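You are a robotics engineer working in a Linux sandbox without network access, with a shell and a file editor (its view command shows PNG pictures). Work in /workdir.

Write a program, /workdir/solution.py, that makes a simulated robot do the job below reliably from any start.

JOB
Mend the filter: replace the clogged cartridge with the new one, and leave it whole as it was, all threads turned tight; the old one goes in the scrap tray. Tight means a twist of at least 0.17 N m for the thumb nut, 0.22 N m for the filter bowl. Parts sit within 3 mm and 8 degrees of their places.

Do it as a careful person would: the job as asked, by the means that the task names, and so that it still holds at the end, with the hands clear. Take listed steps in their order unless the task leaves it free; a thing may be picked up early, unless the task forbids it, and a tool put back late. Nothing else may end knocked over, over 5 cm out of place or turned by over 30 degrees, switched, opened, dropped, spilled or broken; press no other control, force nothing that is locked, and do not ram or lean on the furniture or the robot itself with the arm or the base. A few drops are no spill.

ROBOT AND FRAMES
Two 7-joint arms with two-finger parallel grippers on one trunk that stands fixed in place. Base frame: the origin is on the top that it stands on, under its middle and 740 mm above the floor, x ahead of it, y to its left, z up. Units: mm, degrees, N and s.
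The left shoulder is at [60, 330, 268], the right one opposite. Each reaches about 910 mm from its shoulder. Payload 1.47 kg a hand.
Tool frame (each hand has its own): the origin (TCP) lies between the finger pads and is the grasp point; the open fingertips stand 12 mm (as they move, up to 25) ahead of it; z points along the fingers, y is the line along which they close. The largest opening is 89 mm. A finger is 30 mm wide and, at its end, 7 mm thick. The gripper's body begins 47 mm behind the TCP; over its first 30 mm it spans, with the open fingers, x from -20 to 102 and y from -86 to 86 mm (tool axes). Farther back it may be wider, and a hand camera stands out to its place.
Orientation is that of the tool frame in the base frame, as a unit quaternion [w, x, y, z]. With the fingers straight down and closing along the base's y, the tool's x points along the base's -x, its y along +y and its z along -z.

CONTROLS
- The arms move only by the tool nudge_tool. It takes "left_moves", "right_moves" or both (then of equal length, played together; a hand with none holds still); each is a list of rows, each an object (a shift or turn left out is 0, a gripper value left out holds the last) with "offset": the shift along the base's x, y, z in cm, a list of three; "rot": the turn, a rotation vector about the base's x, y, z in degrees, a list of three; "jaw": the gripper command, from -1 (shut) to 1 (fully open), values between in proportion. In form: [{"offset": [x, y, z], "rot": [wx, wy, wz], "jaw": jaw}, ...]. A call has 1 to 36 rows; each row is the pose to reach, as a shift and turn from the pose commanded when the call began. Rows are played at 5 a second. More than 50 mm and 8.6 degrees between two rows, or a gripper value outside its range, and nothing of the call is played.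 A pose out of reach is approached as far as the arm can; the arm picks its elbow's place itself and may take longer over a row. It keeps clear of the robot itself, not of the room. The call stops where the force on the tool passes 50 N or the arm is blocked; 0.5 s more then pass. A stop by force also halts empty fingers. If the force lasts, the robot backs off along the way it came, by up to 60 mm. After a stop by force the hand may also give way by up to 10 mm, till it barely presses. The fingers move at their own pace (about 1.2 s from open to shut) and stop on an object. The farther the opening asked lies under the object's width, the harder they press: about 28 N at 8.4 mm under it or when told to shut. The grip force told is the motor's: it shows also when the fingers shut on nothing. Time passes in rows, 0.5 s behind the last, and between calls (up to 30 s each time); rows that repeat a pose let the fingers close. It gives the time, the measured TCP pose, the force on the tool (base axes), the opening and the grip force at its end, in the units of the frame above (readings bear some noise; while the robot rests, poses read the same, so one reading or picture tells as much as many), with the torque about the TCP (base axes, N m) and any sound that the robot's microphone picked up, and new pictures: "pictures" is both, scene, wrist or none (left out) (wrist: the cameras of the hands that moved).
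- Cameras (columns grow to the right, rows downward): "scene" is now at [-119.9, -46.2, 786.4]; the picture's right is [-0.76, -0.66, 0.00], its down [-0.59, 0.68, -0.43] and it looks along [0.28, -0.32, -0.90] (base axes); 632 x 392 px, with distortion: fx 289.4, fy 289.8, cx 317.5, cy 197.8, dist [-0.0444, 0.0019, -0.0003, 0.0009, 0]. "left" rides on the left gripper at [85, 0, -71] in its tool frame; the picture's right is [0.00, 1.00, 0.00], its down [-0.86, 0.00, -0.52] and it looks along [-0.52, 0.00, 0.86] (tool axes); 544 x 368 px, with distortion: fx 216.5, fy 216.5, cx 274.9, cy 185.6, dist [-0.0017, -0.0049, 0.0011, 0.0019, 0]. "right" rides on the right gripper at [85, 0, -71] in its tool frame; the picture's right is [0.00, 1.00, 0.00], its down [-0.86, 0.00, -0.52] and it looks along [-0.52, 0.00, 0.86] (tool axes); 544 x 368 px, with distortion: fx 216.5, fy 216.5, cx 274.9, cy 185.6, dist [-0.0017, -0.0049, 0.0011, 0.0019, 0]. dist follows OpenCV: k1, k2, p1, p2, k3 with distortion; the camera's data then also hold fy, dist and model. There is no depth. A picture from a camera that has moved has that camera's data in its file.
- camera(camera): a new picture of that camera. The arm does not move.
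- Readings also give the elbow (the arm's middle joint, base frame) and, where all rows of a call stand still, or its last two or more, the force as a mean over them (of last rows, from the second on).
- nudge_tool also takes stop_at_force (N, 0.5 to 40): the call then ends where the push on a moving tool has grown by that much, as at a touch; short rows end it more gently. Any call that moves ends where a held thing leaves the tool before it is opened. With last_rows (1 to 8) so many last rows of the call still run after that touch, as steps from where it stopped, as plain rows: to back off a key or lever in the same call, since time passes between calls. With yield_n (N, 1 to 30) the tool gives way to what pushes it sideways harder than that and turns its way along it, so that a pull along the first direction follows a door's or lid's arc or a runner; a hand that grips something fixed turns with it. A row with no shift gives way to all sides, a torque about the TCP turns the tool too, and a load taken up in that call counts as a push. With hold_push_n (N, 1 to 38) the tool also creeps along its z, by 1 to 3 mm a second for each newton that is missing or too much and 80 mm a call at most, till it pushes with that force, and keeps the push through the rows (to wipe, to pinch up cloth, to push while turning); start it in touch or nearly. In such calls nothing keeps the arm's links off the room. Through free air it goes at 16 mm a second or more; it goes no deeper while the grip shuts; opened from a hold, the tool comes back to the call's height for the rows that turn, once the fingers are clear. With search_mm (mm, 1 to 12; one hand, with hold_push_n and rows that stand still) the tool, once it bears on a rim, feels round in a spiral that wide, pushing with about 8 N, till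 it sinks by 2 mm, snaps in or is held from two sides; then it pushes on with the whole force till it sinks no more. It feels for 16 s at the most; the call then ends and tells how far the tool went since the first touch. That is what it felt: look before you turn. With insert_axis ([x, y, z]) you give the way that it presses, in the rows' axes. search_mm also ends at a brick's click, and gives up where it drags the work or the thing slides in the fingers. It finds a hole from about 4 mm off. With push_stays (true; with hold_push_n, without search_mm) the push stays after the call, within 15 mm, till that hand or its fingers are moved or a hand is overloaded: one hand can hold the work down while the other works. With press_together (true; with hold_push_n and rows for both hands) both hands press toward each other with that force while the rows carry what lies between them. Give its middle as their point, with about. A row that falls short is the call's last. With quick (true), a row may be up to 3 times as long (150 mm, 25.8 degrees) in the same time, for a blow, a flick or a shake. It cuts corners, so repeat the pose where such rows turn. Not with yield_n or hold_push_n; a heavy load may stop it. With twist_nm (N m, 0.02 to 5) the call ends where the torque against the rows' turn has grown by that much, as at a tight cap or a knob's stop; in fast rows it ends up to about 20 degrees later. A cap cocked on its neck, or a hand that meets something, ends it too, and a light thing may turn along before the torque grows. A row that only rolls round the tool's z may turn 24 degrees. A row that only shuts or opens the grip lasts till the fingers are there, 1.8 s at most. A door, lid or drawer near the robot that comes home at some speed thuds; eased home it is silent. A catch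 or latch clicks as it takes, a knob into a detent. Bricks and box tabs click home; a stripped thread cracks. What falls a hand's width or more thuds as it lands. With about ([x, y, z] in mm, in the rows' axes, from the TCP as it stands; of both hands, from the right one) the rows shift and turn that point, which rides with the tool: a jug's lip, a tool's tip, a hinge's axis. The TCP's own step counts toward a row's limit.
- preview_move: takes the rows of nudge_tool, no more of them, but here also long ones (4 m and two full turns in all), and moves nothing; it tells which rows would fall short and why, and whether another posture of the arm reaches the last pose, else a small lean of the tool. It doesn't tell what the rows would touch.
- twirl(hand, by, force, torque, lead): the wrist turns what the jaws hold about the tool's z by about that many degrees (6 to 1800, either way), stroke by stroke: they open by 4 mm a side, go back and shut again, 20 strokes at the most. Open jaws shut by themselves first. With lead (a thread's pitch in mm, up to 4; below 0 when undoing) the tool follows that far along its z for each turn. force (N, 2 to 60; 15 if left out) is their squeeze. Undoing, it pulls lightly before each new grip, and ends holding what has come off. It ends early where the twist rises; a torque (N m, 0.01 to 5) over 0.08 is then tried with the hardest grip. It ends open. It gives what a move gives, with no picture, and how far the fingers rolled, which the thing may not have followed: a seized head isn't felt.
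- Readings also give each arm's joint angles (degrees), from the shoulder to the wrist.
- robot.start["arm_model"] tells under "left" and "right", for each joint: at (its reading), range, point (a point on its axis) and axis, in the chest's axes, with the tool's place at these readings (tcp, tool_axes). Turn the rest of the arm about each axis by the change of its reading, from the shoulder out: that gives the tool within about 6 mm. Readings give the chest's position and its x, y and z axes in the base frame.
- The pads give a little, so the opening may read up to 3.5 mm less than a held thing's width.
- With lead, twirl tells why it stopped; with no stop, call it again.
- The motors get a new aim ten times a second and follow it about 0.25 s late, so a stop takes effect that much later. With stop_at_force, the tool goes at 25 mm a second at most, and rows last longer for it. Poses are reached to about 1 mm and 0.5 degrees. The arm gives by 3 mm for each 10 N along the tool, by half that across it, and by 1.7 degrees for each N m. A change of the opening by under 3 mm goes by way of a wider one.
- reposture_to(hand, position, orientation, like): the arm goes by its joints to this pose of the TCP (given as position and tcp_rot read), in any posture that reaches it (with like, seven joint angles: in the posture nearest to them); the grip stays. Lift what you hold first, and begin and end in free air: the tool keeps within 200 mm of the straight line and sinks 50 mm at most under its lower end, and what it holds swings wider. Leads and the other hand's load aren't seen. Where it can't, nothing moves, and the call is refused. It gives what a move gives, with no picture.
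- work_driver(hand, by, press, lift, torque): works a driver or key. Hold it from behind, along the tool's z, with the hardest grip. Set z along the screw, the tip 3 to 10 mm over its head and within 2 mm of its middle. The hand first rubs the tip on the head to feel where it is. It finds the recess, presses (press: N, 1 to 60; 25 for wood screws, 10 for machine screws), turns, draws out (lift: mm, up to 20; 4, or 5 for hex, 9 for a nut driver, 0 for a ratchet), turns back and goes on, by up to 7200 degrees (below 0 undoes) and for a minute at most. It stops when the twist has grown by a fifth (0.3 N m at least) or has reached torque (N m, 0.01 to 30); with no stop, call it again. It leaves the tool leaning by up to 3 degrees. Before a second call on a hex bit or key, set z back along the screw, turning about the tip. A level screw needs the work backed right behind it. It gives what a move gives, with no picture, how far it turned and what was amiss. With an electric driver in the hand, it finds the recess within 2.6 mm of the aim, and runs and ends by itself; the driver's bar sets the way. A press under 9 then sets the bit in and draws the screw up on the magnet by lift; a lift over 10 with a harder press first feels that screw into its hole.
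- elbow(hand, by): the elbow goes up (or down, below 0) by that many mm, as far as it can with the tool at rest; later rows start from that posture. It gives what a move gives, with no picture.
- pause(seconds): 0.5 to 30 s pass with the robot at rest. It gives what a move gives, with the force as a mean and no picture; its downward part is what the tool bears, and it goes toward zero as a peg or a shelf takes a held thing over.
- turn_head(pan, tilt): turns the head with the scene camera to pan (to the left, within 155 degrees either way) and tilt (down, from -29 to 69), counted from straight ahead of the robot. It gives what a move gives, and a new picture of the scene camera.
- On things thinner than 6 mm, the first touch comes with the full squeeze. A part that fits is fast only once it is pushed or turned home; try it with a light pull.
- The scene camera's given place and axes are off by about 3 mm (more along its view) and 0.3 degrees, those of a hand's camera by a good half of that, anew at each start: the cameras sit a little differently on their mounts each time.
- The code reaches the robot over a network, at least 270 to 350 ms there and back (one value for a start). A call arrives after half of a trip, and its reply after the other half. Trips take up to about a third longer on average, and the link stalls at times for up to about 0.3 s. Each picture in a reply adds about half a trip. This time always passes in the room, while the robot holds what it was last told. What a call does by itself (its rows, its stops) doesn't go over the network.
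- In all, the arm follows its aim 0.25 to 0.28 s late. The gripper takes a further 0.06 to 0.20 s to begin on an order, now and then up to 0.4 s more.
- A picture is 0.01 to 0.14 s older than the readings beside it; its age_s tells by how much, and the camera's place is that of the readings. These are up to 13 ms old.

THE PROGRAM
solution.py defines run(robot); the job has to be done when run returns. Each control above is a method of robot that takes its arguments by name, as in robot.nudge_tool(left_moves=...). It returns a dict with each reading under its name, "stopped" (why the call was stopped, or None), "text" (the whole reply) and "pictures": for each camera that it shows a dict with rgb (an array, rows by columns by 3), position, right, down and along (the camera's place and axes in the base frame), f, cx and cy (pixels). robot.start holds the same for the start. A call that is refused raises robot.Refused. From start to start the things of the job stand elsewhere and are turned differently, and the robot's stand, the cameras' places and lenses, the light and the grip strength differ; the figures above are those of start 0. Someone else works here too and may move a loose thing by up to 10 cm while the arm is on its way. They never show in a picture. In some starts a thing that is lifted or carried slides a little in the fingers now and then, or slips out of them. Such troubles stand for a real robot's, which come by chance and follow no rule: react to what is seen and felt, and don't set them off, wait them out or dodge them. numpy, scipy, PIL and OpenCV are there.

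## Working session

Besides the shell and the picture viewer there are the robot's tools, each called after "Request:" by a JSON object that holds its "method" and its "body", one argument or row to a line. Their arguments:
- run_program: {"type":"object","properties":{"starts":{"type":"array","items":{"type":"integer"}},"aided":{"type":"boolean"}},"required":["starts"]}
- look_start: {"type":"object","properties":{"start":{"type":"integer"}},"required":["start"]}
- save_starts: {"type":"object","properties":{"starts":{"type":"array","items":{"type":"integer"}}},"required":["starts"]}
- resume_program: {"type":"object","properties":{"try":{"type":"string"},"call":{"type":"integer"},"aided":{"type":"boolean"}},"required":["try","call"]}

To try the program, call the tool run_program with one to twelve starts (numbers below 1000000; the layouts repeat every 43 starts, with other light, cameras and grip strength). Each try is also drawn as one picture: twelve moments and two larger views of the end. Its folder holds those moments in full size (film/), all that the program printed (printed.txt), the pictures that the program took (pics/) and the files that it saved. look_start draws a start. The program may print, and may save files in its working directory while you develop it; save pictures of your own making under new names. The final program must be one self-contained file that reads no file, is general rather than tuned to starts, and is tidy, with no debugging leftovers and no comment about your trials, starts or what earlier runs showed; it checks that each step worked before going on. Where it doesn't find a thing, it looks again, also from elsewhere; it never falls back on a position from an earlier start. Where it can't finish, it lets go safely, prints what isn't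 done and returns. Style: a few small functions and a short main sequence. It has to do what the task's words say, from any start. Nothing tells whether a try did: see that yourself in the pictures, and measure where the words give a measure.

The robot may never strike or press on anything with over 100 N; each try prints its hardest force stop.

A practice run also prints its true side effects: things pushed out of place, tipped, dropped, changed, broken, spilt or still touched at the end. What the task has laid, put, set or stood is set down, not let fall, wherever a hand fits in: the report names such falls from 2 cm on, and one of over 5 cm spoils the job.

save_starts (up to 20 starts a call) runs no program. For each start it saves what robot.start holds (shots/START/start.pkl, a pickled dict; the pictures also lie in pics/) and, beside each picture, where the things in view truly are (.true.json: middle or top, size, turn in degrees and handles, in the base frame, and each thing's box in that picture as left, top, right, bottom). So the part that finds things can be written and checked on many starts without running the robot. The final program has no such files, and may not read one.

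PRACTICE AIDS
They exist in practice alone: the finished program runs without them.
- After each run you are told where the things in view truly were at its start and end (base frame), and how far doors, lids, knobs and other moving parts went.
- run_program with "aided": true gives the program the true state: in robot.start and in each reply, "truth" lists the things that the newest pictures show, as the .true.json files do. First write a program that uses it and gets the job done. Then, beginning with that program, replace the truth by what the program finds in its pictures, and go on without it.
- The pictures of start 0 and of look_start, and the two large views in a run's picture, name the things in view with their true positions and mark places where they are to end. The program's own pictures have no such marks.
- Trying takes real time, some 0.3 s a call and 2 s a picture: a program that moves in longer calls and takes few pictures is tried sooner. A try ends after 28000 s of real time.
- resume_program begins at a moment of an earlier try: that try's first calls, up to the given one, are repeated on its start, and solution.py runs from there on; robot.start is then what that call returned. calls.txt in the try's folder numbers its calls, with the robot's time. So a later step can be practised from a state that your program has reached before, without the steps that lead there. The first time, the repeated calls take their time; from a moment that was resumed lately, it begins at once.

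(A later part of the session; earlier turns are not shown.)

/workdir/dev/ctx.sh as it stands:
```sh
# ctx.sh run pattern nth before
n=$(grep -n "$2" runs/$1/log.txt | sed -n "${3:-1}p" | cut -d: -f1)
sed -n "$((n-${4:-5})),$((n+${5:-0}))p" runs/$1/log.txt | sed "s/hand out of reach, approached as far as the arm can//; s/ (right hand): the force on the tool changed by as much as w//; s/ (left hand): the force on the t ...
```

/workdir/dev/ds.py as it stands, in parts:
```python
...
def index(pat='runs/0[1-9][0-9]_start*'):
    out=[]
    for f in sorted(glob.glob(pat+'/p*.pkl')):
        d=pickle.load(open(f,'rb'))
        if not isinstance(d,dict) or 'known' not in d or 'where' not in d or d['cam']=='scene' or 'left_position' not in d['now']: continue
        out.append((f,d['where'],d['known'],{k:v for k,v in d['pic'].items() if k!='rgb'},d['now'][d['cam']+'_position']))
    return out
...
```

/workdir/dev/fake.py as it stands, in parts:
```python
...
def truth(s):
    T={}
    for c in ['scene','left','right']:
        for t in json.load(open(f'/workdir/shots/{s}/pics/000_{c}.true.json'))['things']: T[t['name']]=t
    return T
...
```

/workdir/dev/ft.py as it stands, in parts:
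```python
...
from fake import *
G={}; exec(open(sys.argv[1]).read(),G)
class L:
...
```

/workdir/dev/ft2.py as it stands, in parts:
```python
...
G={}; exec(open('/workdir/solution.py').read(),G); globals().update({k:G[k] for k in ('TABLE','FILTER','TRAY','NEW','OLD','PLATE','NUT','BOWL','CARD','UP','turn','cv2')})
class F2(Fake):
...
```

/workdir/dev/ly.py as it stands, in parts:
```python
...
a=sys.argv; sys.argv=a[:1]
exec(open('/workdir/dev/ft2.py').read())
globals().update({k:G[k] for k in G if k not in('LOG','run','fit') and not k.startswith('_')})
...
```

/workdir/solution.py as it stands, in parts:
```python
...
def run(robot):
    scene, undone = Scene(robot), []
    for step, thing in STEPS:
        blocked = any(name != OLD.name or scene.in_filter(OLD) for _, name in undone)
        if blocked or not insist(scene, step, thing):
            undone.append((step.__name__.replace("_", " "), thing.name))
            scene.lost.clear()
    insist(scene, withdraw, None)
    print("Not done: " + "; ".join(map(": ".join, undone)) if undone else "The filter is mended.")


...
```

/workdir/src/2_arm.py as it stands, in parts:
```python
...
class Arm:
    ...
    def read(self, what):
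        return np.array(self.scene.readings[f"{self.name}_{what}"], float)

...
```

```bash
cd /workdir; cat src/3_see.py src/4_things.py; cat dev/log.py
```

```text
# ---------------------------------------------------------------- seeing
TABLE_COLOUR = np.array([0.83, 1.0, 0.87], np.float32)
DOUBT = 0.15  # so that a place that is hardly in view cannot agree well with anything


def ramp(value, low, high):
    return np.clip((value - low) / (high - low), 0, 1)


def unit(vectors):
    return vectors / np.linalg.norm(vectors, axis=-1, keepdims=True)


def tinges(rgb):
    """How green colours are against magenta, and how blue against red; both are 0 for grey."""
    red, green, blue = np.moveaxis(np.log(rgb), -1, 0)
    return green - (red + blue) / 2, blue - red


def colours_of(rgb):
    """How much each pixel has of each colour, from 0 to 1. The green table sets white balance and brightness."""
    rgb = cv2.GaussianBlur(rgb.astype(np.float32) + 1, (0, 0), 0.7)
    greenish, bluish = tinges(rgb)
    table = (abs(greenish - 0.17) < 0.08) & (abs(bluish + 0.1) < 0.45) & (rgb[..., 1] > 45)
    rgb *= TABLE_COLOUR / np.median(rgb[table | ~table.any()], axis=0)
    greenish, bluish = tinges(rgb)
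    hue, chroma, value = cv2.split(cv2.cvtColor(rgb, cv2.COLOR_RGB2HSV))
    lit = ramp(value, 0.2, 0.35)

    def tint(middle, spread, low, high):
        return ramp(abs((hue - middle + 180) % 360 - 180), spread + 4, spread - 4) * ramp(chroma, low, high) * lit

    green = ramp(abs(greenish - 0.19), 0.12, 0.085) * ramp(abs(bluish - 0.05), 0.4, 0.28) * lit
    yellow = tint(50, 11, 0.5, 0.7)
    return {"green": green, "yellow": yellow, "ground": green + yellow, "red": tint(358, 19, 0.15, 0.35),
            "blue": tint(212, 32, 0.1, 0.28), "brown": tint(31, 11, 0.4, 0.6), "black": ramp(value, 0.55, 0.35),
            "cream": tint(45, 40, 0.02, 0.07) * ramp(chroma, 0.4, 0.3),
            "grey": (1 - green) * ramp(chroma, 0.35, 0.25) * lit,
            "white": ramp(value, 1.0, 1.3) * (1 - green) * ramp(chroma, 0.25, 0.15)}


class View:
    """A picture of a hand camera."""

    def __init__(self, picture):
        fx, fy = picture["f"], picture.get("fy", picture["f"])
        lens = np.array([[fx, 0, picture["cx"]], [0, fy, picture["cy"]], [0, 0, 1]])
        self.colours = colours_of(cv2.undistort(picture["rgb"], lens, np.array(picture.get("dist", [0.0] * 5))))
        self.origin = np.array(picture["position"], float)
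        self.matrix = lens @ np.array([picture["right"], picture["down"], picture["along"]])
        self.depth = np.zeros(picture["rgb"].shape[:2], np.float32)  # how far each pixel can see
        self.depth[3:-3, 3:-3] = 5000

    def past(self, balls, margin):
        """This view without what lies behind these balls, or within the margin of them."""
        rows, columns = self.depth.shape
        u, v = np.meshgrid(np.arange(1.5, columns, 4), np.arange(1.5, rows, 4))
        rays = np.dstack([u, v, np.ones_like(u)]) @ np.linalg.inv(self.matrix).T
        centres, radii = balls[:, :3] - self.origin, balls[:, 3] + margin
        front, square = centres @ self.matrix[2] - radii, (centres ** 2).sum(axis=1)
        along = unit(rays) @ centres.T
        hit = (along > 0) & (square - along ** 2 < radii ** 2) & (square > (1.3 * radii) ** 2)
        nearest = np.where(hit, front, 5000).min(axis=2, initial=5000).astype(np.float32)
        view = copy.copy(self)
        view.depth = np.minimum(self.depth, cv2.resize(nearest, (columns, rows), interpolation=cv2.INTER_NEAREST))
        return view

    def sample(self, colour, places, points=STILL[None]):
        """For the points, put at each of the places: their colour, and whether they are in view."""
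        a, b = np.float32((places - self.origin) @ self.matrix.T), np.float32(points @ self.matrix.T)
        u, v, ahead = (a[:, None, i] + b[..., i] for i in range(3))
        ahead = np.maximum(ahead, 1)
        u, v = u / ahead, v / ahead
        seen = (cv2.remap(self.depth, u, v, cv2.INTER_NEAREST) > ahead) & (ahead > 1)
        return cv2.remap(self.colours[colour], u, v, cv2.INTER_LINEAR) * seen, seen


def rings(radii, heights, count=16):
    """Points on circles about the z axis."""
    return np.array([turn("z", 360 / count * np.arange(count) + 7 * i) @ (r, 0, z)
                     for i, (r, z) in enumerate(itertools.product(radii, heights))]).reshape(-1, 3)


def lattice(xs, ys, zs=(0,)):
    return np.array(list(itertools.product(xs, ys, zs)), float)


def frame(x, y, z):
    """Points round a level rectangle with these half sides."""
    return np.vstack([lattice((-x, x), np.linspace(-y, y, 7), [z]), lattice(np.linspace(-x, x, 9), (-y, y), [z])])


def outline(width, low, high, off):
    """A function that gives points about `off` outside the outline of a cylinder about z, for each line of sight."""
    arc, sides = np.radians(np.arange(10, 180, 20)), np.linspace(low, high, 2 + int((high - low) / 14))
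    angle = np.r_[arc, -arc, 0 * sides, 0 * sides + np.pi][:, None]
    z = np.r_[0 * arc + high, 0 * arc + low, sides, sides][:, None]
    off = off * np.resize([0.4, 1.3, 0.9], z.shape)

    def points(sight):
        side = unit(np.cross(sight + [1e-3, 0, 0], UP))[:, None]
        up = unit(np.cross(side, sight[:, None]))
        rim = np.cos(angle) * side + np.sin(angle) * np.cross(side, UP) * np.where(sight[:, None, 2:] > 0, 1, -1)
        return width / 2 * rim + z * UP + off * (np.cos(angle) * side + np.sin(angle) * up)

    return points


def likeness(views, looks, places, R, pivot):
    """How well the pictures agree with a thing that has its pivot at each of the places."""
    total = 0
    for weight, colour, shape in looks:
        found = seen = 0
        for view in views:
            points = shape((places - view.origin) @ R) if callable(shape) else shape
            values, shown = view.sample(colour, places, (points - pivot) @ R.T)
            found, seen = found + values.mean(axis=1), seen + shown.mean(axis=1)
        total = total + weight * (found + DOUBT * (weight < 0) / 2) / (seen + DOUBT)
    return total


def fit(views, looks, places, rotations, step, swing=0, pivot=STILL, tries=8):
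    """The best of the places (`step` apart) and rotations (`swing` apart), refined: (likeness, origin, rotation)."""
    scores = np.array([likeness(views, looks, places, R, pivot) for R in rotations])
    best = list(zip(*np.unravel_index(scores.argsort(axis=None)[::-1][:tries], scores.shape)))
    if step < 0.7:
        i, j = best[0]
        return scores[i, j], places[j] - rotations[i] @ pivot, rotations[i]
    shifts, turns = step / 2 * lattice(range(-2, 3), range(-2, 3)), turn("z", np.unique([-swing / 2, 0, swing / 2]))
    return max((fit(views, looks, places[j] + shifts, turns @ rotations[i], step / 2, swing / 2, pivot, 1)
                for i, j in best), key=lambda found: found[0])


# ---------------------------------------------------------------- the things
# Each thing's frame has its origin in the middle of its foot. Its looks are a list of (weight, colour, points);
# pictures that agree with them by less than its `likeness` do not show it.
LEVEL = np.eye(3)
ROD = 157  # the height of the filter's rod
BASE_PLATE = (55, 105, 5)  # how far the grey plate under the filter reaches from its axis
TRAY_INSIDE = (50, 65, 30)  # how far the inside of the tray reaches from the middle of its floor


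@dataclass(frozen=True, eq=False)
class Part:
    name: str
    width: float
    height: float
    seat: float  # the height of its foot in the whole filter
    reach: float  # how far below its top the fingertips go
    lean: float  # how far a hand that stands it on the table can lean
    likeness: float
    body: list  # its looks from any side
    top: list  # what else shows when it stands
    pitch: float = 0
    turns: float = 0
    twists: tuple = ()  # N m to tighten it with: the aim, then less in case that the fingers slip

    @property
    def looks(self):
        return self.body + self.top

    @property
    def balls(self):
        r = self.width / 2
        return balls_of([(UP * min(r / 2, self.height / 2), UP * max(self.height - r / 2, self.height / 2), 1.1 * r)])

    @property
    def hold(self):
        """The height of the TCP over its foot when it is held from straight above."""
        return self.height - self.reach + tip_length(self.width)

    @property
    def over(self):
        """The height of the TCP at which it clears the filter's rod, even if it has slid down to the fingertips."""
        return ROD + 8 + self.height + tip_length(self.width)


def edge(weight, colour, width, low, high, inside=3):
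    """Looks: a colour is there inside a cylinder's outline, and not outside."""
    return [(weight, colour, outline(width, low, high, -inside)), (-weight, colour, outline(width, low, high, 4))]


def solid(colour, width, height):
    return edge(0.65, colour, width, 0, height) + edge(-0.35, "ground", width, 0, height)


BOWL = Part("filter bowl", width=57, height=118, seat=50, reach=44, lean=85, likeness=0.27,
            body=edge(0.8, "blue", 57, 0, 13, 2) + edge(-0.4, "ground", 55, 13, 118)
            + [(-0.3, "blue", rings([12], [45]))],
            top=[(0.8, "blue", rings([28], [3, 6, 9])), (-0.8, "blue", rings([16, 38], [5]))],
            pitch=3, turns=3, twists=(0.4, 0.3))
NUT = Part("thumb nut", width=25, height=13, seat=143, reach=11, lean=20, likeness=0.45,
           body=solid("black", 25, 13), top=[(0.1, "black", rings([9], [13]))], pitch=1, turns=6, twists=(0.3, 0.24))
PLATE = Part("seal plate", width=37, height=11, seat=132, reach=9, lean=20, likeness=0.42,
             body=solid("red", 37, 11), top=[(0.1, "red", rings([14], [11]))])
OLD = Part("clogged cartridge", width=40, height=70, seat=62, reach=38, lean=70, likeness=0.3,
           body=solid("brown", 40, 70), top=[])
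NEW = Part("new cartridge", width=40, height=70, seat=62, reach=38, lean=70, likeness=0.48, body=solid("grey", 40, 70),
           top=[(0.6, "white", rings([11, 18], [70])), (-0.3, "white", rings([3], [70])),
                (-0.3, "white", rings([24], [70]))])
PARTS = BOWL, NUT, PLATE, OLD, NEW

Fixture = namedtuple("Fixture", "name looks likeness balls")
FILTER = Fixture("filter", [(0.6, "blue", rings([27], [36, 44, 52])), (-0.4, "blue", rings([42], [44])),
                            (0.6, "red", rings([15, 17], [135, 142])), (-0.5, "red", rings([27], [137])),
                            (-0.3, "green", rings([20], [20, 80, 110]))], 0.33,
                 balls_of([((0, 0, 15), (0, 0, 45), 33), ((0, -62, 20), (0, 62, 20), 16),
                           ((0, 0, 60), (0, 0, 152), 6)]))
TRAY = Fixture("scrap tray", [(1, "yellow", np.vstack([frame(50, 65, 4), frame(56, 71, 37)])),
                              (-1, "yellow", frame(70, 85, 38))], 0.45,
               np.vstack([np.c_[frame(57, 72, z), np.full(32, 9)] for z in (12, 31)]))
CARD_POINTS = np.vstack([lattice(np.linspace(-190, 190, 11), [y], [z]) for y, z in (
    (-78, 12), (-56, 50), (-34, 88), (-11, 126), (11, 164), (33, 202), (52, 243),
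    (0, 5), (75, 10), (70, 70), (62, 150))])
CARD = Fixture("leaflet", [(0.5, "cream", CARD_POINTS[::2]), (-1, "green", CARD_POINTS[::2]),
                           (0.7, "green", frame(232, 118, 0))], 0.4,
               np.vstack([np.c_[CARD_POINTS, np.full(len(CARD_POINTS), 30)],
                          balls_of([((-190, 55, 262), (190, 55, 262), 36)])]))


import pickle as _pk, time as _time, sys as _sys
np.set_printoptions(precision=1, suppress=True, linewidth=220)
HELP = False; SLIP = 0.0; PEEK = True
RNG = np.random.default_rng()
class Logged:
    def __init__(s, robot):
        s._r = robot; s.start = robot.start; s.Refused = robot.Refused; s.n = 0; s.truth = {}; s.f = open('log.txt', 'w'); s.np = 0; s.now = {}
        s.note(robot.start)
    def note(s, r):
        s.now.update({a: b for a, b in r.items() if a not in ('pictures', 'text')})
        for t in r.get('truth', []): s.truth[t['name']] = t
    def note_trouble(s, t): s.troubles = s.__dict__.get("troubles", 0) + 1
    def say(s, *a): print(*a, file=s.f, flush=True)
    def seen(s, thing, score, place, R, both=''):
        name = 'filter bowl' if thing.name == 'filter' else thing.name
        t = s.truth.get(name); both = both and np.round(np.array(both) * 100)
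        if t is None:
            s.say('seen', thing.name, '%.2f' % score, place, 'lying' * int(R[2, 2] < .5), both, 'no truth'); return score, place, R
        mid = place + R[:, 2] * getattr(thing, 'height', 0) / 2
        true = np.array(t.get('centre', t.get('top'))) * [1, 1, 0] + [0, 0, mid[2]]
        err = mid - true; lying = 45 < (t.get('tilt') or 0) < 135
        bad = np.linalg.norm(err) > (25 if thing is CARD else 10) or lying != (R[2, 2] < .5) or score < thing.likeness
        s.say('seen', thing.name, '%.2f' % score, mid, 'lying' * int(R[2, 2] < .5), both, 'err', err[:2], 'tilt', t.get('tilt'), 'BAD' * int(bad))
        if bad and HELP and not lying and thing is not CARD and t.get('centre', [0, 0, 0])[2] > 0:
            return 1, true * [1, 1, 0] + UP * (place[2] if R[2, 2] > .5 else 0), LEVEL
        return score, place, R
    def changes(s):
        now = {n: '%s(%d,%d,%d y%d t%d)' % (n[:5], *t.get('centre', t.get('top')), t.get('yaw', 0), t.get('tilt', 0)) for n, t in s.truth.items()}
        out = ' '.join(v for n, v in now.items() if s.__dict__.get('last', {}).get(n) != v); s.last = now
        return out
    def peek(s, arm):
        if not PEEK: return
        s.camera(camera=arm.name)
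        t = s.truth.get(arm.held.name) if arm.held else None
        if t: s.say('   in hand', t['name'], (np.array(t['centre']) - arm.position) @ arm.rotation - [0, 0, arm.held.hold - arm.held.height / 2], 'tilt', t['tilt'])
    def __getattr__(s, name):
        def f(**k):
            s.n += 1; t0 = _time.time()
            fr = _sys._getframe(1); names = []
            while fr and len(names) < 7:
                if fr.f_code.co_name not in ('call', 'nudge', '<lambda>', 'run', '<module>', '_run_code', '_run_module_code', 'run_path', '_run_module_as_main', 'real_run'): names.append(fr.f_code.co_name)
                fr = fr.f_back
            where = '<'.join(names[:4])
            h = k.get('hand') or k.get('camera') or ('left' if 'left_moves' in k else 'right')
            me = _sys._getframe(1).f_locals.get('self'); rows = k.get(h + '_moves')
            if SLIP and rows and me.held and len(rows) >= 8 and not {'hold_push_n', 'twist_nm'} & set(k) and k.get('stop_at_force') not in (3, 8) and 'roll' not in names and RNG.random() < SLIP:
                i = RNG.integers(2, len(rows) - 2); jaw = 2 * (me.held.width + 5) / 89 - 1
                k[h + '_moves'] = rows[:i] + [dict(row, jaw=jaw) for row in rows[i:i + 4]]
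                s._r.nudge_tool(**k); s._r.pause(seconds=0.5)
                r = s._r.nudge_tool(**{h + '_moves': [dict(jaw=jaw)]}); s.note(r)
                s.say('INJECT', me.held.name, where, r[h + '_position'])
                return dict(r, stopped='the held thing left the tool')
            try: r = getattr(s._r, name)(**k)
            except s.Refused as e:
                s.say(s.n, name, where, 'REFUSED', e); raise
            s.note(r)
            for c, p in r.get('pictures', {}).items():
                s.np += 1
                _pk.dump(dict(pic=p, cam=c, call=s.n, where=where, now=dict(s.now), known=dict(s.truth)), open(f'p{s.n:03d}{c[0]}.pkl', 'wb'))
            if h + '_position' in r and name != 'camera':
                R = Rotation.from_quat(np.roll(r[h + '_tcp_rot'], -1)).as_matrix()
                opts = {a: b for a, b in k.items() if a not in ('left_moves', 'right_moves', 'hand', 'position', 'orientation', 'like')}
                extra = {a: b for a, b in r.items() if not a.startswith(('left_', 'right_', 'chest', 'head', 'stop', 'left joints', 'right joints')) and a not in ('t', 'text', 'truth', 'pictures')}
                s.say(s.n, f"t{r['t']:.0f}", h[0], where, np.array(r[h + '_position']), 'yaw%.0f tilt%.0f' % (np.degrees(np.arctan2(R[1, 0], R[0, 0])), np.degrees(np.arccos(min(1, -R[2, 2])))),
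                      'F', np.array(r.get(h + '_mean force', r[h + '_contact_force'])), 'Tz', r[h + '_torque'][2], 'w', r[h + '_gripper_width'], r[h + '_grip_force'],
                      'q', np.round(r[h + '_joint angles']).astype(int).tolist() if name == 'reposture_to' or extra else '', ('qerr%.0f' % abs(np.array(k['like']) - r[h + '_joint angles']).max()) if 'like' in k else '',
                      opts or '', (r['stopped'] or '')[:75].replace('stopped in row', 'STOP'), str(extra)[:230] if extra else '', r.get(h + " joints allow a turn about the tool's z of", ''))
            else:
                s.say(s.n, name, h, where, s.changes() if name == 'camera' else r['text'][:300])
            return r
        return f
real_run = run
def run(robot):
    global LOG
    LOG = Logged(robot)
    t0 = _time.process_time()
    try: real_run(LOG); LOG.say('END')
    except Exception as e:
        import traceback; LOG.say('CRASH', traceback.format_exc()); print('CRASH', repr(e)[:200])
    finally: LOG.say('cpu', round(_time.process_time() - t0, 1))
```

View /workdir/runs/039_start79/film.png

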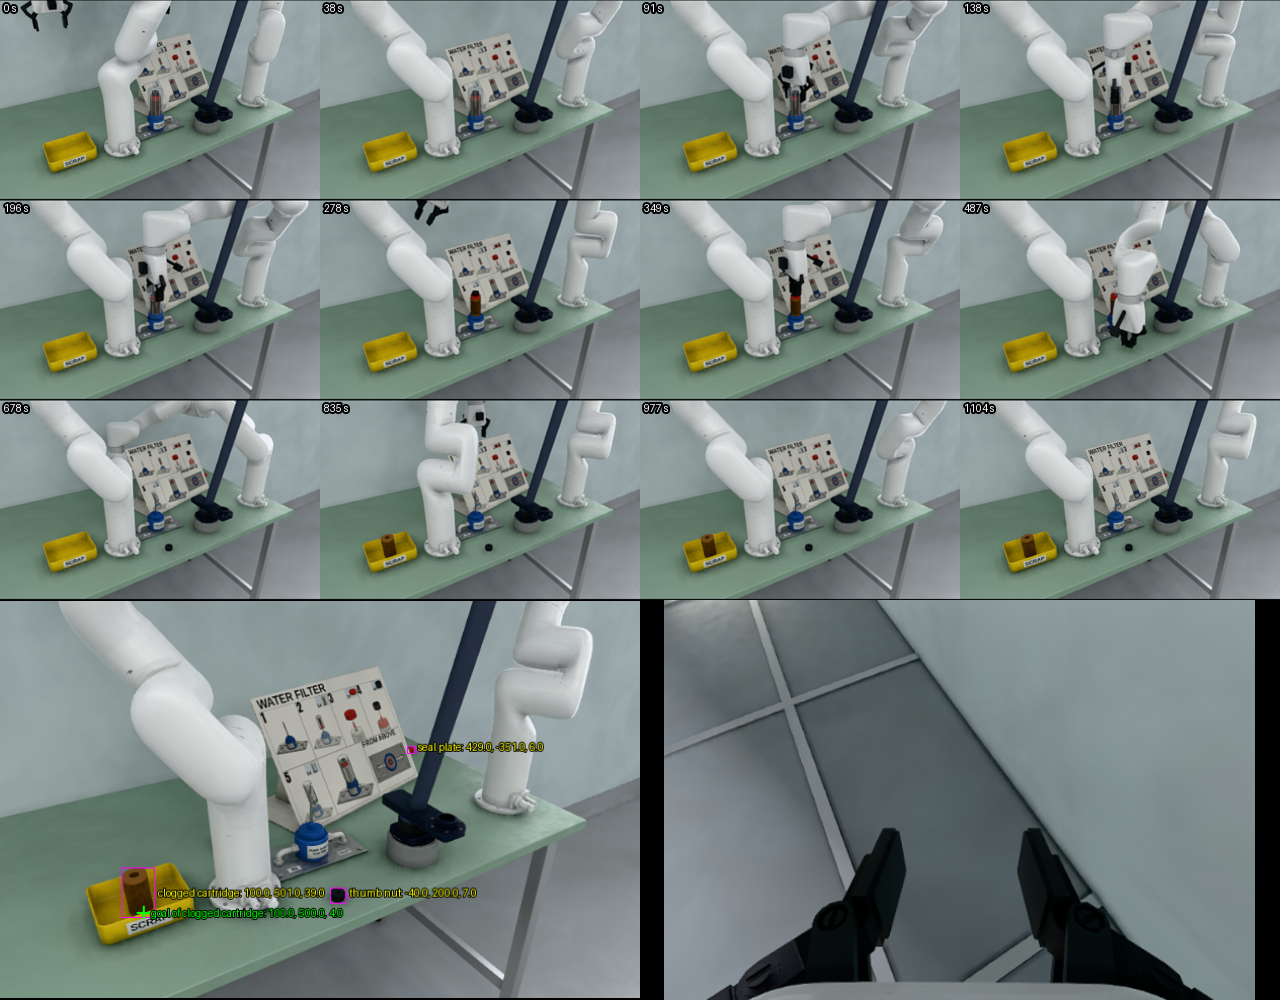

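```bash
cd /workdir; for s in 28 57; do echo == $s; grep -n TROUBLE runs/039_start$s/log.txt; sh dev/ctx.sh 039_start$s "TROUBLE the new cartridge does not go" 1 22 10 230; done
```

```text
== 28
419:TROUBLE the new cartridge does not go onto the filter
 in hand new cartridge [ 0.2 -0.7 5.5] tilt 0
352 t842 l lower_onto<put_on<insist [ 1.3 -170.1 123.5] yaw-120 tilt1 F [-0.4 0.5 7.4] Tz 0.02 w 38.3 27.5 q [38, 28, 63, 117, -29, 53, -3] {'hold_push_n': 8, 'search_mm': 6} {'the left tool went since the first touch': [1.9, 0.4,
353 camera left peek<lower_onto<put_on<insist new c(1,-170,97 y-165 t1)
 in hand new cartridge [-0.3 -0.2 5.6] tilt 1
354 t844 l slide<lower_onto<put_on<insist [ 1.3 -170. 123.6] yaw-120 tilt1 F [-0.2 -0.2 0.1] Tz -0.01 w 38.3 27.2 q {saf: 3} STOP 3 [190.0, -30.0]
355 camera left peek<lower_onto<put_on<insist 
 in hand new cartridge [-0.3 -0.3 5.7] tilt 1
356 t862 l lower_onto<put_on<insist [ -0.6 -168.8 123.5] yaw-117 tilt1 F [ 0. -0.3 7.5] Tz -0.03 w 38.3 26.8 q [39, 25, 62, 118, -29, 51, 0] {'hold_push_n': 8, 'search_mm': 6} {'the left tool went since the first touch': [-1.6, 1.
357 camera left peek<lower_onto<put_on<insist new c(-1,-169,97 y-162 t1)
 in hand new cartridge [-0.3 0.4 5.6] tilt 1
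358 t864 l slide<lower_onto<put_on<insist [ -0.3 -168.9 123.5] yaw-117 tilt1 F [ 0.4 -0.6 0.8] Tz -0.02 w 38.3 26.9 q {saf: 3} STOP 2 [200.0, -30.0]
359 camera left peek<lower_onto<put_on<insist new c(0,-169,97 y-162 t1)
 in hand new cartridge [-0.7 -0.2 5.6] tilt 1
360 t882 l lower_onto<put_on<insist [ 0.1 -170.5 123.6] yaw-116 tilt1 F [0.6 0.7 7.4] Tz 0.02 w 38.3 27.5 q [41, 26, 60, 117, -28, 52, 0] {'hold_push_n': 8, 'search_mm': 6} {'the left tool went since the first touch': [0.7, -0.9, 
361 camera left peek<lower_onto<put_on<insist new c(0,-170,97 y-161 t1)
 in hand new cartridge [-0.7 0.1 5.7] tilt 1
362 t884 l slide<lower_onto<put_on<insist [ -0.1 -170.2 123.7] yaw-115 tilt1 F [-0.6 -1.3 1. ] Tz -0.04 w 38.3 27.0 q {saf: 3} STOP 4 [200.0, -20.0]
363 camera left peek<lower_onto<put_on<insist 
 in hand new cartridge [-0.5 -0.2 5.8] tilt 1
364 t892 l lower_onto<put_on<insist [ -0.1 -172. 123.8] yaw-115 tilt1 F [ 0.9 -0.3 7.8] Tz -0.02 w 38.3 26.7 q [42, 26, 60, 116, -27, 54, 1] {'hold_push_n': 8, 'search_mm': 6} STOP 4 (left hand): it sank and bears again, or is hel
365 camera left peek<lower_onto<put_on<insist new c(0,-171,98 y-160 t2)
 in hand new cartridge [-0.8 0. 4.9] tilt 2
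TROUBLE the new cartridge does not go onto the filter
366 t899 l slide<retreat<insist [ -0.6 -172.3 258.8] yaw-115 tilt1 F [ 0.2 0.1 -1.3] Tz 0.0 w 38.3 26.9 q {saf: 12} [200.0, -190.0]
spot new cartridge [180. -90. 0.] 40 27 1
367 t906 l slide<follow<travel<hover [ 51.2 -157.6 252.8] yaw-116 tilt2 F [-0.1 -0.5 -0.5] Tz 0.01 w 38.3 26.8 q [190.0, -200.0]
368 t907 l repose<follow<travel<hover [ 49.5 -158.6 252.8] yaw-116 tilt2 F [ 0.3 0.4 -1.1] Tz 0.0 w 38.3 27.6 q [19, 16, 79, 108, -15, 71, -14] qerr1 
369 t909 l slide<follow<travel<hover [ 96.6 -138. 252.2] yaw-118 tilt2 F [-0.5 0.4 0.1] Tz 0.03 w 38.3 27.1 q [190.0, -200.0]
370 t911 l repose<follow<travel<hover [ 96.3 -139.7 252.2] yaw-118 tilt2 F [-0.7 0.5 -0.1] Tz -0.01 w 38.3 27.2 q [2, 16, 90, 111, -16, 71, -20] qerr1 
371 t913 l slide<follow<travel<hover [ 140.2 -115.4 255.9] yaw-119 tilt2 F [-0.2 0. 0.3] Tz 0.02 w 38.3 27.4 q [180.0, -210.0]
372 t915 l slide<follow<travel<hover [181. -91.7 258. ] yaw-120 tilt0 F [ 0.3 0. -0.5] Tz -0.01 w 38.3 27.1 q [180.0, -210.0]
373 t916 l repose<follow<travel<hover [180.5 -90.3 260. ] yaw-120 tilt0 F [ 0. -0.4 -0.7] Tz 0.01 w 38.3 27.3 q [-30, 22, 113, 119, -21, 71, -29] qerr2 
374 t918 l slide<follow<travel<hover [180.3 -89.4 192. ] yaw-120 tilt0 F [ 0. -0.2 -1.2] Tz 0.0 w 38.3 27.4 q [170.0, -210.0]
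== 57
459:TROUBLE the new cartridge does not go onto the filter
536:TROUBLE the new cartridge does not go onto the filter
 in hand new cartridge [-0.5 0.3 6.8] tilt 0
385 t884 r lower_onto<put_on<insist [149.9 222.7 124.7] yaw82 tilt1 F [ 0.4 -1. 7.5] Tz 0.02 w 38.3 27.3 q [79, 24, 2, 102, -2, 55, 0] {'hold_push_n': 8, 'search_mm': 6} {'the right tool went since the first touch': [0.3, 1.7, 0.4
386 camera right peek<lower_onto<put_on<insist new c(150,221,98 y37 t2)
 in hand new cartridge [-1.2 0.1 5.8] tilt 2
387 t886 r slide<lower_onto<put_on<insist [149.9 222.5 124.8] yaw82 tilt1 F [ 0.2 -0.3 0.4] Tz 0.0 w 38.3 28.4 q {saf: 3} STOP 4 (right hand): the force on the tool changed by as much as [200.0, -10.0]
388 camera right peek<lower_onto<put_on<insist 
 in hand new cartridge [-1. 0. 5.9] tilt 2
389 t896 r lower_onto<put_on<insist [148.8 221.4 124.6] yaw82 tilt1 F [ 0. -1.3 7.1] Tz 0.01 w 38.3 27.7 q [79, 23, 3, 104, -2, 54, 1] {'hold_push_n': 8, 'search_mm': 6} STOP 4 (right hand): it sank and bears again, or is held fro
390 camera right peek<lower_onto<put_on<insist new c(149,221,97 y37 t1)
 in hand new cartridge [-0.1 -0.2 6.7] tilt 1
391 t898 r slide<lower_onto<put_on<insist [148.8 221.4 124.6] yaw82 tilt1 F [ 0.8 -0.4 0.3] Tz -0.01 w 38.3 27.2 q {saf: 3} STOP 4 (right hand): the force on the tool changed by as much as [200.0, -10.0]
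392 camera right peek<lower_onto<put_on<insist 
 in hand new cartridge [-0.1 -0.2 6.7] tilt 1
393 t915 r lower_onto<put_on<insist [150.6 219.4 124.4] yaw85 tilt1 F [ 0.1 -1.1 7.4] Tz -0.01 w 38.3 27.9 q [76, 22, 5, 106, -2, 51, -3] {'hold_push_n': 8, 'search_mm': 6} {'the right tool went since the first touch': [1.7, -2.4,
394 camera right peek<lower_onto<put_on<insist new c(151,219,97 y40 t1)
 in hand new cartridge [-0.8 0.5 6.5] tilt 1
395 t917 r slide<lower_onto<put_on<insist [150.3 219.3 124.5] yaw85 tilt1 F [-0.4 0.3 0.6] Tz -0.01 w 38.3 28.0 q {saf: 3} STOP 3 (right hand): the force on the tool changed by as much as [190.0, -10.0]
396 camera right peek<lower_onto<put_on<insist new c(150,219,97 y40 t1)
 in hand new cartridge [-0.8 -0.2 6.6] tilt 1
397 t935 r lower_onto<put_on<insist [149.2 220.9 124.4] yaw86 tilt0 F [-0.6 -0.4 7.4] Tz -0.03 w 38.3 27.9 q [75, 23, 7, 104, -4, 53, -3] {'hold_push_n': 8, 'search_mm': 6} {'the right tool went since the first touch': [-1.5, 1.2,
398 camera right peek<lower_onto<put_on<insist new c(149,220,97 y41 t1)
 in hand new cartridge [-0.8 -0.3 6.5] tilt 1
TROUBLE the new cartridge does not go onto the filter
399 t942 r slide<retreat<insist [147.6 219.8 253.9] yaw86 tilt1 F [-0.3 1. 0. ] Tz 0.0 w 38.3 27.2 q {saf: 12} [180.0, -30.0]
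spot new cartridge [200. 40. 0.] 39 28 1
400 t950 r slide<follow<travel<hover [147.3 220.9 329.5] yaw86 tilt1 F [-0.1 0.2 -0.8] Tz 0.0 w 38.3 28.0 q [180.0, -180.0]
401 t952 r slide<follow<travel<hover [178.2 193.8 267.6] yaw87 tilt5 F [-0.1 0.2 0.1] Tz 0.04 w 38.3 28.0 q [190.0, -170.0]
402 t954 r repose<follow<travel<hover [178.2 194.8 267.9] yaw87 tilt6 F [ 0.4 -0.4 -0.8] Tz 0.02 w 38.3 27.7 q [54, 19, 28, 87, -7, 82, -4] qerr0 
403 t956 r slide<follow<travel<hover [194.1 163.3 224.9] yaw89 tilt9 F [-0.1 -1. -0.8] Tz 0.02 w 38.3 28.1 q [190.0, -200.0]
404 t957 r repose<follow<travel<hover [193.9 163.4 225.3] yaw89 tilt9 F [-0.9 0.8 -1.4] Tz 0.0 w 38.3 27.6 q [35, 20, 45, 97, -10, 77, -6] qerr1 
405 t959 r slide<follow<travel<hover [200.5 129.9 200.5] yaw91 tilt10 F [0. 0.8 0. ] Tz 0.0 w 38.3 27.8 q [190.0, -200.0]
406 t961 r repose<follow<travel<hover [200.8 131.1 201.6] yaw91 tilt10 F [-1.2 -0.3 -0.1] Tz 0.01 w 38.3 28.4 q [15, 22, 64, 106, -14, 73, -7] qerr0 
407 t963 r slide<follow<travel<hover [200.5 100.2 192.3] yaw94 tilt9 F [-0.4 0.9 -0.3] Tz 0.0 w 38.3 28.1 q [190.0, -200.0]
```

```bash
cd /workdir; cat > dev/carry.py <<'E'
import re,sys,glob
for d in sorted(glob.glob(sys.argv[1])):
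    try: L=open(d+'/log.txt').read().split('\n')
    except: continue
    out=[];cur=None
    for l in L:
        m=re.match(r'\d+ t(\d+) ([lr]) (\S+) \[\s*([-\d.]+)\s+([-\d.]+)\s+([-\d.]+)\s*\].* w ([\d.]+) ([\d.]+)',l)
        if not m: continue
        t,h,wh,x,y,z,w,g=m.groups(); x,y,z,w,g=map(float,(x,y,z,w,g))
        held=g>15 and w>15
        if held and 'travel' in wh:
            if cur is None: cur=[w,z,0,(x,y,z),h]
            cur[1]=max(cur[1],z); cur[2]+=sum((a-b)**2 for a,b in zip(cur[3],(x,y,z)))**.5; cur[3]=(x,y,z)
        elif not held and cur:
            out.append('%s%s:%d/%d%s'%(cur[4],{57:'B',55:'B',56:'B',24:'N',23:'N',25:'N',22:'N',35:'P',36:'P',37:'P'}.get(round(cur[0]),'C'),cur[1],cur[2],'!'*('left the tool' in l))); cur=None
    print(d.split('/')[1][4:],' '.join(out))
E
python3 dev/carry.py 'runs/039*'; ls runs | cut -c1-3 | uniq -c | tr '\n' ' '
```

```text
start103 rB:341/168 rN:419/756 rP:426/1028 rC:422/825 lC:369/720 lC:198/142 rC:259/210 rP:425/1047 rN:420/840 rB:339/139
start123 rB:268/81 rN:200/317 rP:565/889 rC:674/1008 lC:270/837 rC:334/208 rP:330/606 rN:260/457 rB:305/80
start23 rB:294/162 rN:422/611! rP:204/435 rC:260/277 lC:443/1208 rC:208/175 rC:258/185! rC:330/653 rC:260/281 rP:206/481 rN:410/645 rB:305/155
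start25 lB:297/114 lN:196/148 lP:160/203 lC:252/223 rC:274/793 lC:258/58 lP:268/251 lN:254/185 lB:304/118
start26 lB:266/81 lN:260/283 lP:184/143 lC:268/239 lC:258/77 lP:200/139 lN:202/238 lB:305/85
start27 lB:285/106 lN:208/217 lP:259/309 lC:278/304 rC:265/897 rC:190/0 lC:259/266 lP:260/174 lN:260/325 lB:306/170
start28 lB:329/195 lN:259/178 lP:192/181 lC:223/188 rC:416/1604 lC:260/377 lC:259/150 lP:200/199 lN:246/173 lB:420/478
start29 lB:329/100 lN:330/468 lP:260/297 lC:239/193 rC:248/719 lC:259/232 lP:260/176 lN:259/262 lB:305/171
start57 rB:271/81 rN:185/126 rP:330/345 rC:329/260 lC:197/514 lC:189/0 rC:329/480 rC:259/352 rC:259/150 rP:331/368 rN:203/195 rB:305/76
start74 rB:394/277 rN:422/556 rP:199/108 rC:329/465 lC:283/274! lC:260/478 lC:298/523 rC:343/498 rC:260/178 rP:200/143 rN:202/395 rB:420/457
start79 rB:415/311 rN:420/624 rP:421/1105 rC:579/655 lC:280/563 lC:424/295!
start91 lB:329/367 lN:269/383 lP:161/0 lC:330/320 rC:195/411 lC:258/92 lP:200/0 lN:259/423 lB:305/211
      1 002       1 004       1 005       1 006       1 007       1 008       1 009      12 010       6 011       1 012       1 013       1 014       1 015      12 016       1 017       1 018       8 019      12 020       1 021      12 022      12 023       1 024       1 025       1 026       1 027       1 028       1 029       1 030       1 031       8 032      12 033       1 034       1 035      10 036       4 037       1 038      12 039 
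```

```bash
cd /workdir; grep -l "left the tool" runs/0[23]*/log.txt | tr '\n' ' '; echo; grep -h "left the tool" runs/03*/log.txt | cut -c1-130 | head -40; cat dev/pk.py | head -60; ls dev; ls shots | tr '\n' ' '
```

```text
runs/020_start10/log.txt runs/020_start11/log.txt runs/020_start13/log.txt runs/020_start18/log.txt runs/020_start2/log.txt runs/020_start24/log.txt runs/020_start7/log.txt runs/023_start12/log.txt runs/032_start19/log.txt runs/032_start24/log.txt runs/033_start50/log.txt runs/033_start54/log.txt runs/037_start36/log.txt runs/039_start23/log.txt runs/039_start74/log.txt runs/039_start79/log.txt 
196 t478 l slide<follow<travel<hover [ 286.  -309.   256.2] yaw10 tilt10 F [-0.7  0.4  0.7] Tz 0.02 w 0.0 16.8 q [78, 35, -10, 67,
233 t588 l slide<follow<travel<hover [322.7 -82.1 163.4] yaw-54 tilt36 F [-0.3 -0.4 -0.3] Tz 0.0 w 0.0 20.3 q [20, 26, 29, 100, 18
282 t660 l slide<move<pick<fetch [471.5 111.3 137.4] yaw-155 tilt0 F [0.6 0.2 0.7] Tz -0.01 w 0.0 22.4 q    STOP 10 (left hand): t
TROUBLE the left hand stopped 54 mm short (stopped in row 10 (left hand): the held thing left the tool; the commanded pose is now 
384 t937 l slide<follow<travel<hover [  48.4 -122.6  206.8] yaw-120 tilt5 F [ 0.  -0.1 -0.6] Tz 0.02 w 0.0 23.0 q [28, 5, 64, 117,
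230 t526 r slide<move<take_off<remove [ 99.8 169.9 191.4] yaw160 tilt0 F [ 0.1 -0.2 -0.2] Tz -0.02 w 0.0 22.3 q   {'stop_at_force'
TROUBLE the right hand stopped 9 mm short (stopped in row 9 (right hand): the held thing left the tool; the commanded pose is now 
245 t517 r slide<stand<set_aside<remove [  9.9 180.8  37.4] yaw-160 tilt0 F [ 0.5 -0.6  0. ] Tz 0.02 w 0.2 22.4 q   {'stop_at_forc
431 t1021 r slide<follow<travel<hover [178.3 183.8 259.9] yaw69 tilt0 F [-0.7 -0.1 -0.4] Tz -0.02 w 0.0 22.1 q [67, 10, 11, 99, -2
312 t722 l slide<follow<travel<hover [288.  518.1 285.8] yaw-176 tilt23 F [ 0.4 -0.2 -0.1] Tz -0.02 w 0.0 21.1 q [-17, -12, -1, 12
336 t787 l slide<move<pick<fetch [255.2 668.6 165.4] yaw111 tilt20 F [-0.3 -0.2  0.7] Tz 0.02 w 0.0 22.5 q    STOP 15 (left hand):
TROUBLE the left hand stopped 8 mm short (stopped in row 15 (left hand): the held thing left the tool; the commanded pose is now t
361 t853 l slide<move<pick<fetch [252.9 665.7 102.9] yaw113 tilt20 F [-0.2 -0.1 -0.1] Tz 0.04 w 0.0 22.9 q    STOP 9 (left hand): 
TROUBLE the left hand stopped 71 mm short (stopped in row 9 (left hand): the held thing left the tool; the commanded pose is now t
346 t827 l slide<follow<travel<hover [476.  -51.  340.2] yaw32 tilt36 F [ 0.3  1.5 -1. ] Tz -0.01 w 0.0 17.2 q [66, 6, -38, 101, 4
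import sys,cv2,numpy as np,pickle
# pk.py cols scale pkl-files...  (sheet of logged pictures)
def sheet(ims,c,names=None,k=1,out='/workdir/v.png'):
    L=[]
    for i,im in enumerate(ims):
        if im.ndim==2: im=np.dstack([im]*3)
        im=cv2.resize(np.ascontiguousarray(im[...,::-1]).astype(np.uint8),(int(ims[0].shape[1]*k),int(ims[0].shape[0]*k)),interpolation=cv2.INTER_AREA if k<1 else cv2.INTER_CUBIC)
        if names: cv2.putText(im,names[i],(3,14),0,.5,(0,0,255),1)
        L.append(im)
    while len(L)%c: L.append(L[0]*0)
    cv2.imwrite(out,np.vstack([np.hstack(L[i:i+c]) for i in range(0,len(L),c)]))
if __name__=='__main__':
    fs=sys.argv[3:]
    sheet([pickle.load(open(f,'rb'))['pic']['rgb'] for f in fs],int(sys.argv[1]),[f.replace('runs/','')[:-4] for f in fs],float(sys.argv[2]))
arm.py
build.sh
bx.sh
carry.py
col.py
crops.py
ctx.sh
ds.py
e1.py
e2.py
e3.py
e4.py
e5.py
e6.py
e7.py
e8.py
e9.py
evA.py
evB.py
evN.py
evN2.py
evS.py
evT.py
fake.py
final.py
final_v1.py
ft.py
ft2.py
g1.py
g2.py
index.pkl
kin.py
log.py
ly.py
per.py
pk.py
rig0.py
sheet.py
showA.py
slips.py
sumB.py
t1.py
t2.py
t3.py
top.py
util.py
wb.py
x1.py
x2.py
x3.py
x4.py
x5.py
x6.py
x7.py
x8.py
0 1 10 11 12 13 14 15 16 17 18 19 2 20 21 22 23 24 25 26 27 28 29 3 4 5 6 7 8 9 
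```

```bash
cd /workdir; cat dev/ft2.py; cat dev/fake.py | head -150; cat dev/build.sh dev/final.py
```

```text
"""Offline run of solution.py with a kinematic fake and stubbed sight: checks planning and typos."""
import sys,time,os; sys.path.insert(0,'/workdir/dev')
from fake import *
G={}; exec(open('/workdir/solution.py').read(),G); globals().update({k:G[k] for k in ('TABLE','FILTER','TRAY','NEW','OLD','PLATE','NUT','BOWL','CARD','UP','turn','cv2')})
class F2(Fake):
    def nudge_tool(s,left_moves=None,right_moves=None,**k):
        h='left' if left_moves else 'right'; rows=left_moves or right_moves
        prev=np.zeros(6)
        for r in rows:
            cur=np.r_[np.array(r['offset'])*10,r['rot']]; d=cur-prev; prev=cur
            assert np.linalg.norm(d[:3])<=50 and np.linalg.norm(d[3:])<=(24 if np.linalg.norm(d[3:5])<1e-6 else 8.6),d
        names=[];fr=sys._getframe(1);part=None
        while fr:
            names.append(fr.f_code.co_name); part=part or fr.f_locals.get('part'); fr=fr.f_back
        stop=None
        if 'held_fast' in names:
            s.k=getattr(s,'k',0)+1
            if 'start_thread' in names or s.k%3: return dict(s.now,stopped='force',pictures={})
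        elif 'twist_nm' in k and 'hold_push_n' not in k:
            s.j=getattr(s,'j',0)+1
            if k['twist_nm']>.1 or s.j%3==0: return dict(s.now,stopped='the torque grew',pictures={})
        elif k.get('stop_at_force')==3 and 'move' not in names:
            back=12 if 'stand' in names else 8
            if not {'lower_onto','stand'}&set(names) or np.linalg.norm(np.diff([r['offset'] for r in rows[:2]],axis=0))<.2:
                rows=[dict(rows[-1],offset=list(np.array(rows[-1]['offset'])+[0,0,back/10]))]; stop='force'
        r=super().nudge_tool(**{h+'_moves':rows})
        if s.now[h+'_gripper_width']<1 and part: s.now[h+'_gripper_width']=part.width-.5
        pass
        return dict(s.now,stopped=stop,pictures={})
    def twirl(s,**k): return dict(s.now,stopped='the twist rose to the torque',pictures={})
class V:
    def sample(s,c,P,pts=None):
        if pts is not None: return np.ones(3),np.ones(3)
        T=S; F=np.array(T['filter bowl']['centre']); sg=np.sign(T['filter bowl']['yaw'])
        g=((P[:,0]-F[0])*sg<200)&((P[:,0]-F[0])*sg>-500)&(P[:,1]*np.sign(F[1])>-430)&(P[:,0]>-200)
        g&=(abs(P-F)[:,:2]>[45,85]).any(1)
        for b in ((0,0),(60,330),(60,-330)): g&=np.linalg.norm(P[:,:2]-b,axis=1)>65
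        return g[:,None]*1.,None
    def past(s,b,m): return s
class L:
    def say(s,*a):
        if a[0] in ('spot','fetch','over','TROUBLE'): print('  ',*[x[:5] if i==1 and isinstance(x,str) else np.round(x).astype(int).tolist() if isinstance(x,np.ndarray) else x for i,x in enumerate(a)],end=';')
    def peek(s,a): pass
    def note_trouble(s,a): pass
    def seen(s,t,sc,p,R,b=''): return sc,p,R
def fit(views,looks,places,rots,step,swing=0,*a):
    if len(views)==1: return 1,places[len(places)//2],rots[0]
    F=np.array(S['filter bowl']['centre'])*[1,1,0]
    if looks is CARD.looks: return (1,np.array(S['leaflet']['centre'])*[1,1,0],turn('z',S['leaflet']['yaw'])) if 'leaflet' in S else (0,None,None)
    return 1,(F if looks is FILTER.looks else F+[0,-330*np.sign(S['filter bowl']['yaw']),0] if looks is TRAY.looks else np.array(S['new cartridge']['centre'])*[1,1,0]),np.eye(3)
G['LOG']=L(); G['fit']=fit; G['Scene'].view=lambda s,a:V()
for s in map(int,sys.argv[1:]):
    r=F2(s,G); S=truth(s); t=time.time()
    try: G['real_run'](r)
    except G['Trouble'] as e:
        import traceback; print('TROUBLE',e,[f.name for f in traceback.extract_tb(e.__traceback__)])
    print('\n',s,'calls',r.n,'cpu',round(time.time()-t,1),flush=True)
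import pickle, numpy as np, json
from scipy.spatial.transform import Rotation
def truth(s):
    T={}
    for c in ['scene','left','right']:
        for t in json.load(open(f'/workdir/shots/{s}/pics/000_{c}.true.json'))['things']: T[t['name']]=t
    return T
class Fake:
    class Refused(Exception): pass
    def __init__(s,start,G):
        s.G=G; s.start=pickle.load(open(f'/workdir/shots/{start}/start.pkl','rb')); s.now={k:v for k,v in s.start.items()}; s.n=0; s.trace=[]
    def set(s,h,q):
        (p,),(R,)=s.G['tool_poses'](h,q)
        s.now.update({h+'_joint angles':list(q),h+'_position':list(p),h+'_tcp_rot':list(np.roll(Rotation.from_matrix(R).as_quat(),1))}); s.n+=1
        s.trace.append((h,np.round(q).astype(int).tolist(),np.round(p).astype(int).tolist(),int(np.degrees(np.arccos(np.clip(-R[2,2],-1,1))))))
        return dict(s.now,stopped=None,pictures={})
    def reposture_to(s,hand,position,orientation,like): return s.set(hand,np.array(like))
    def camera(s,camera): return dict(s.now,pictures={camera:None})
    def nudge_tool(s,left_moves=None,right_moves=None,**k):
        h='left' if left_moves else 'right'; rows=left_moves or right_moves; assert len(rows)<=36
        q=np.array(s.now[h+'_joint angles']); (p0,),(R0,)=s.G['tool_poses'](h,q)
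        for r in rows:
            p=p0+np.array(r['offset'])*10; R=Rotation.from_rotvec(r['rot'],degrees=True).as_matrix()@R0
            for it in range(6):
                P,RR=s.G['tool_poses'](h,np.vstack([q,q+np.eye(7)*.01]))
                e=np.c_[p-P,Rotation.from_matrix(R@RR.transpose(0,2,1)).as_rotvec()*300]
                J=(e[0]-e[1:]).T/.01
                q=np.clip(q+np.linalg.lstsq(J,e[0],rcond=1e-3)[0].clip(-15,15),s.G['JOINT_MIN']-5,s.G['JOINT_MAX']+5)
            if 'jaw' in r: s.now[h+'_gripper_width']=(r['jaw']+1)*44.5
        return s.set(h,q)
cd /workdir; cat src/1_body.py src/2_arm.py src/3_see.py src/4_things.py src/5_job.py dev/log.py > solution.py; python3 -c "exec(open('solution.py').read())"
import re
s=''.join(open(f'/workdir/src/{n}.py').read() for n in ('1_body','2_arm','3_see','4_things','5_job'))
s=s.replace('''LOG.seen(thing, *max(fits, key=lambda found: found[0]), [f[0] for f in fits[3:]])''','max(fits, key=lambda found: found[0])')
s=s.replace('LOG.note_trouble(','print(')
s=''.join(l for l in s.splitlines(True) if 'LOG.' not in l)
open('/workdir/solution.py','w').write(s)
exec(s)
print(len(s.splitlines()),'lines')
```

```bash
cd /workdir; cp -r src src_bak4; cat > dev/ft3.py <<'E'
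import sys,re
src=open('/workdir/dev/ft2.py').read()
src=src[:src.index("for s in map(int")].replace("open('/workdir/solution.py')","open(sys.argv[1])")
exec(src)
class L2(L):
    def say(s,*a):
        if a[0]=='TROUBLE': s.tr.append(str(a[1])[:40])
        if a[0]=='spot': s.sp.append((a[3],a[4]))
G['LOG']=LG=L2()
A=G['Arm']; old=A.travel
def travel(self,goal):
    n=len(r.trace); p0=self.position
    old(self,goal)
    if self.held:
        P=np.array([p0]+[t[2] for t in r.trace[n:]],float)
        C.append((self.held.name[0],np.linalg.norm(np.diff(P,axis=0),axis=1).sum(),P[:,2].max()))
A.travel=travel
import io,contextlib
ALL=[]
for s in map(int,sys.argv[2:]):
    r=F2(s,G); S=truth(s); t=time.time(); C=[]; LG.tr=[]; LG.sp=[]
    with contextlib.redirect_stdout(io.StringIO()) as o: G['real_run'](r)
    ALL+=C
    print(s,'len',int(sum(c[1] for c in C)),'n',len(C),'high',[c[0]+str(int(c[2])) for c in C if c[2]>350],'spots',LG.sp,LG.tr or '',o.getvalue().strip()[:40].replace('The filter is mended.',''),'cpu',int(time.time()-t),flush=True)
print('TOTAL len',int(sum(c[1] for c in ALL)),'n',len(ALL),'high',sum(c[2]>350 for c in ALL),'mean h',np.average([c[2] for c in ALL],weights=[c[1] for c in ALL]).round())
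E
sh dev/build.sh; cp solution.py /tmp/base.py; export OMP_NUM_THREADS=1; (python3 dev/ft3.py /tmp/base.py $(seq 0 14) > /tmp/b1.txt 2>&1 & python3 dev/ft3.py /tmp/base.py $(seq 15 29) > /tmp/b2.txt 2>&1; wait); cat /tmp/b1.txt /tmp/b2.txt; python3 dev/final.py
```

```text
Still running in the background as job /tmp/bash_jobs.1000/10167f5ca15d (pid 9935).
```

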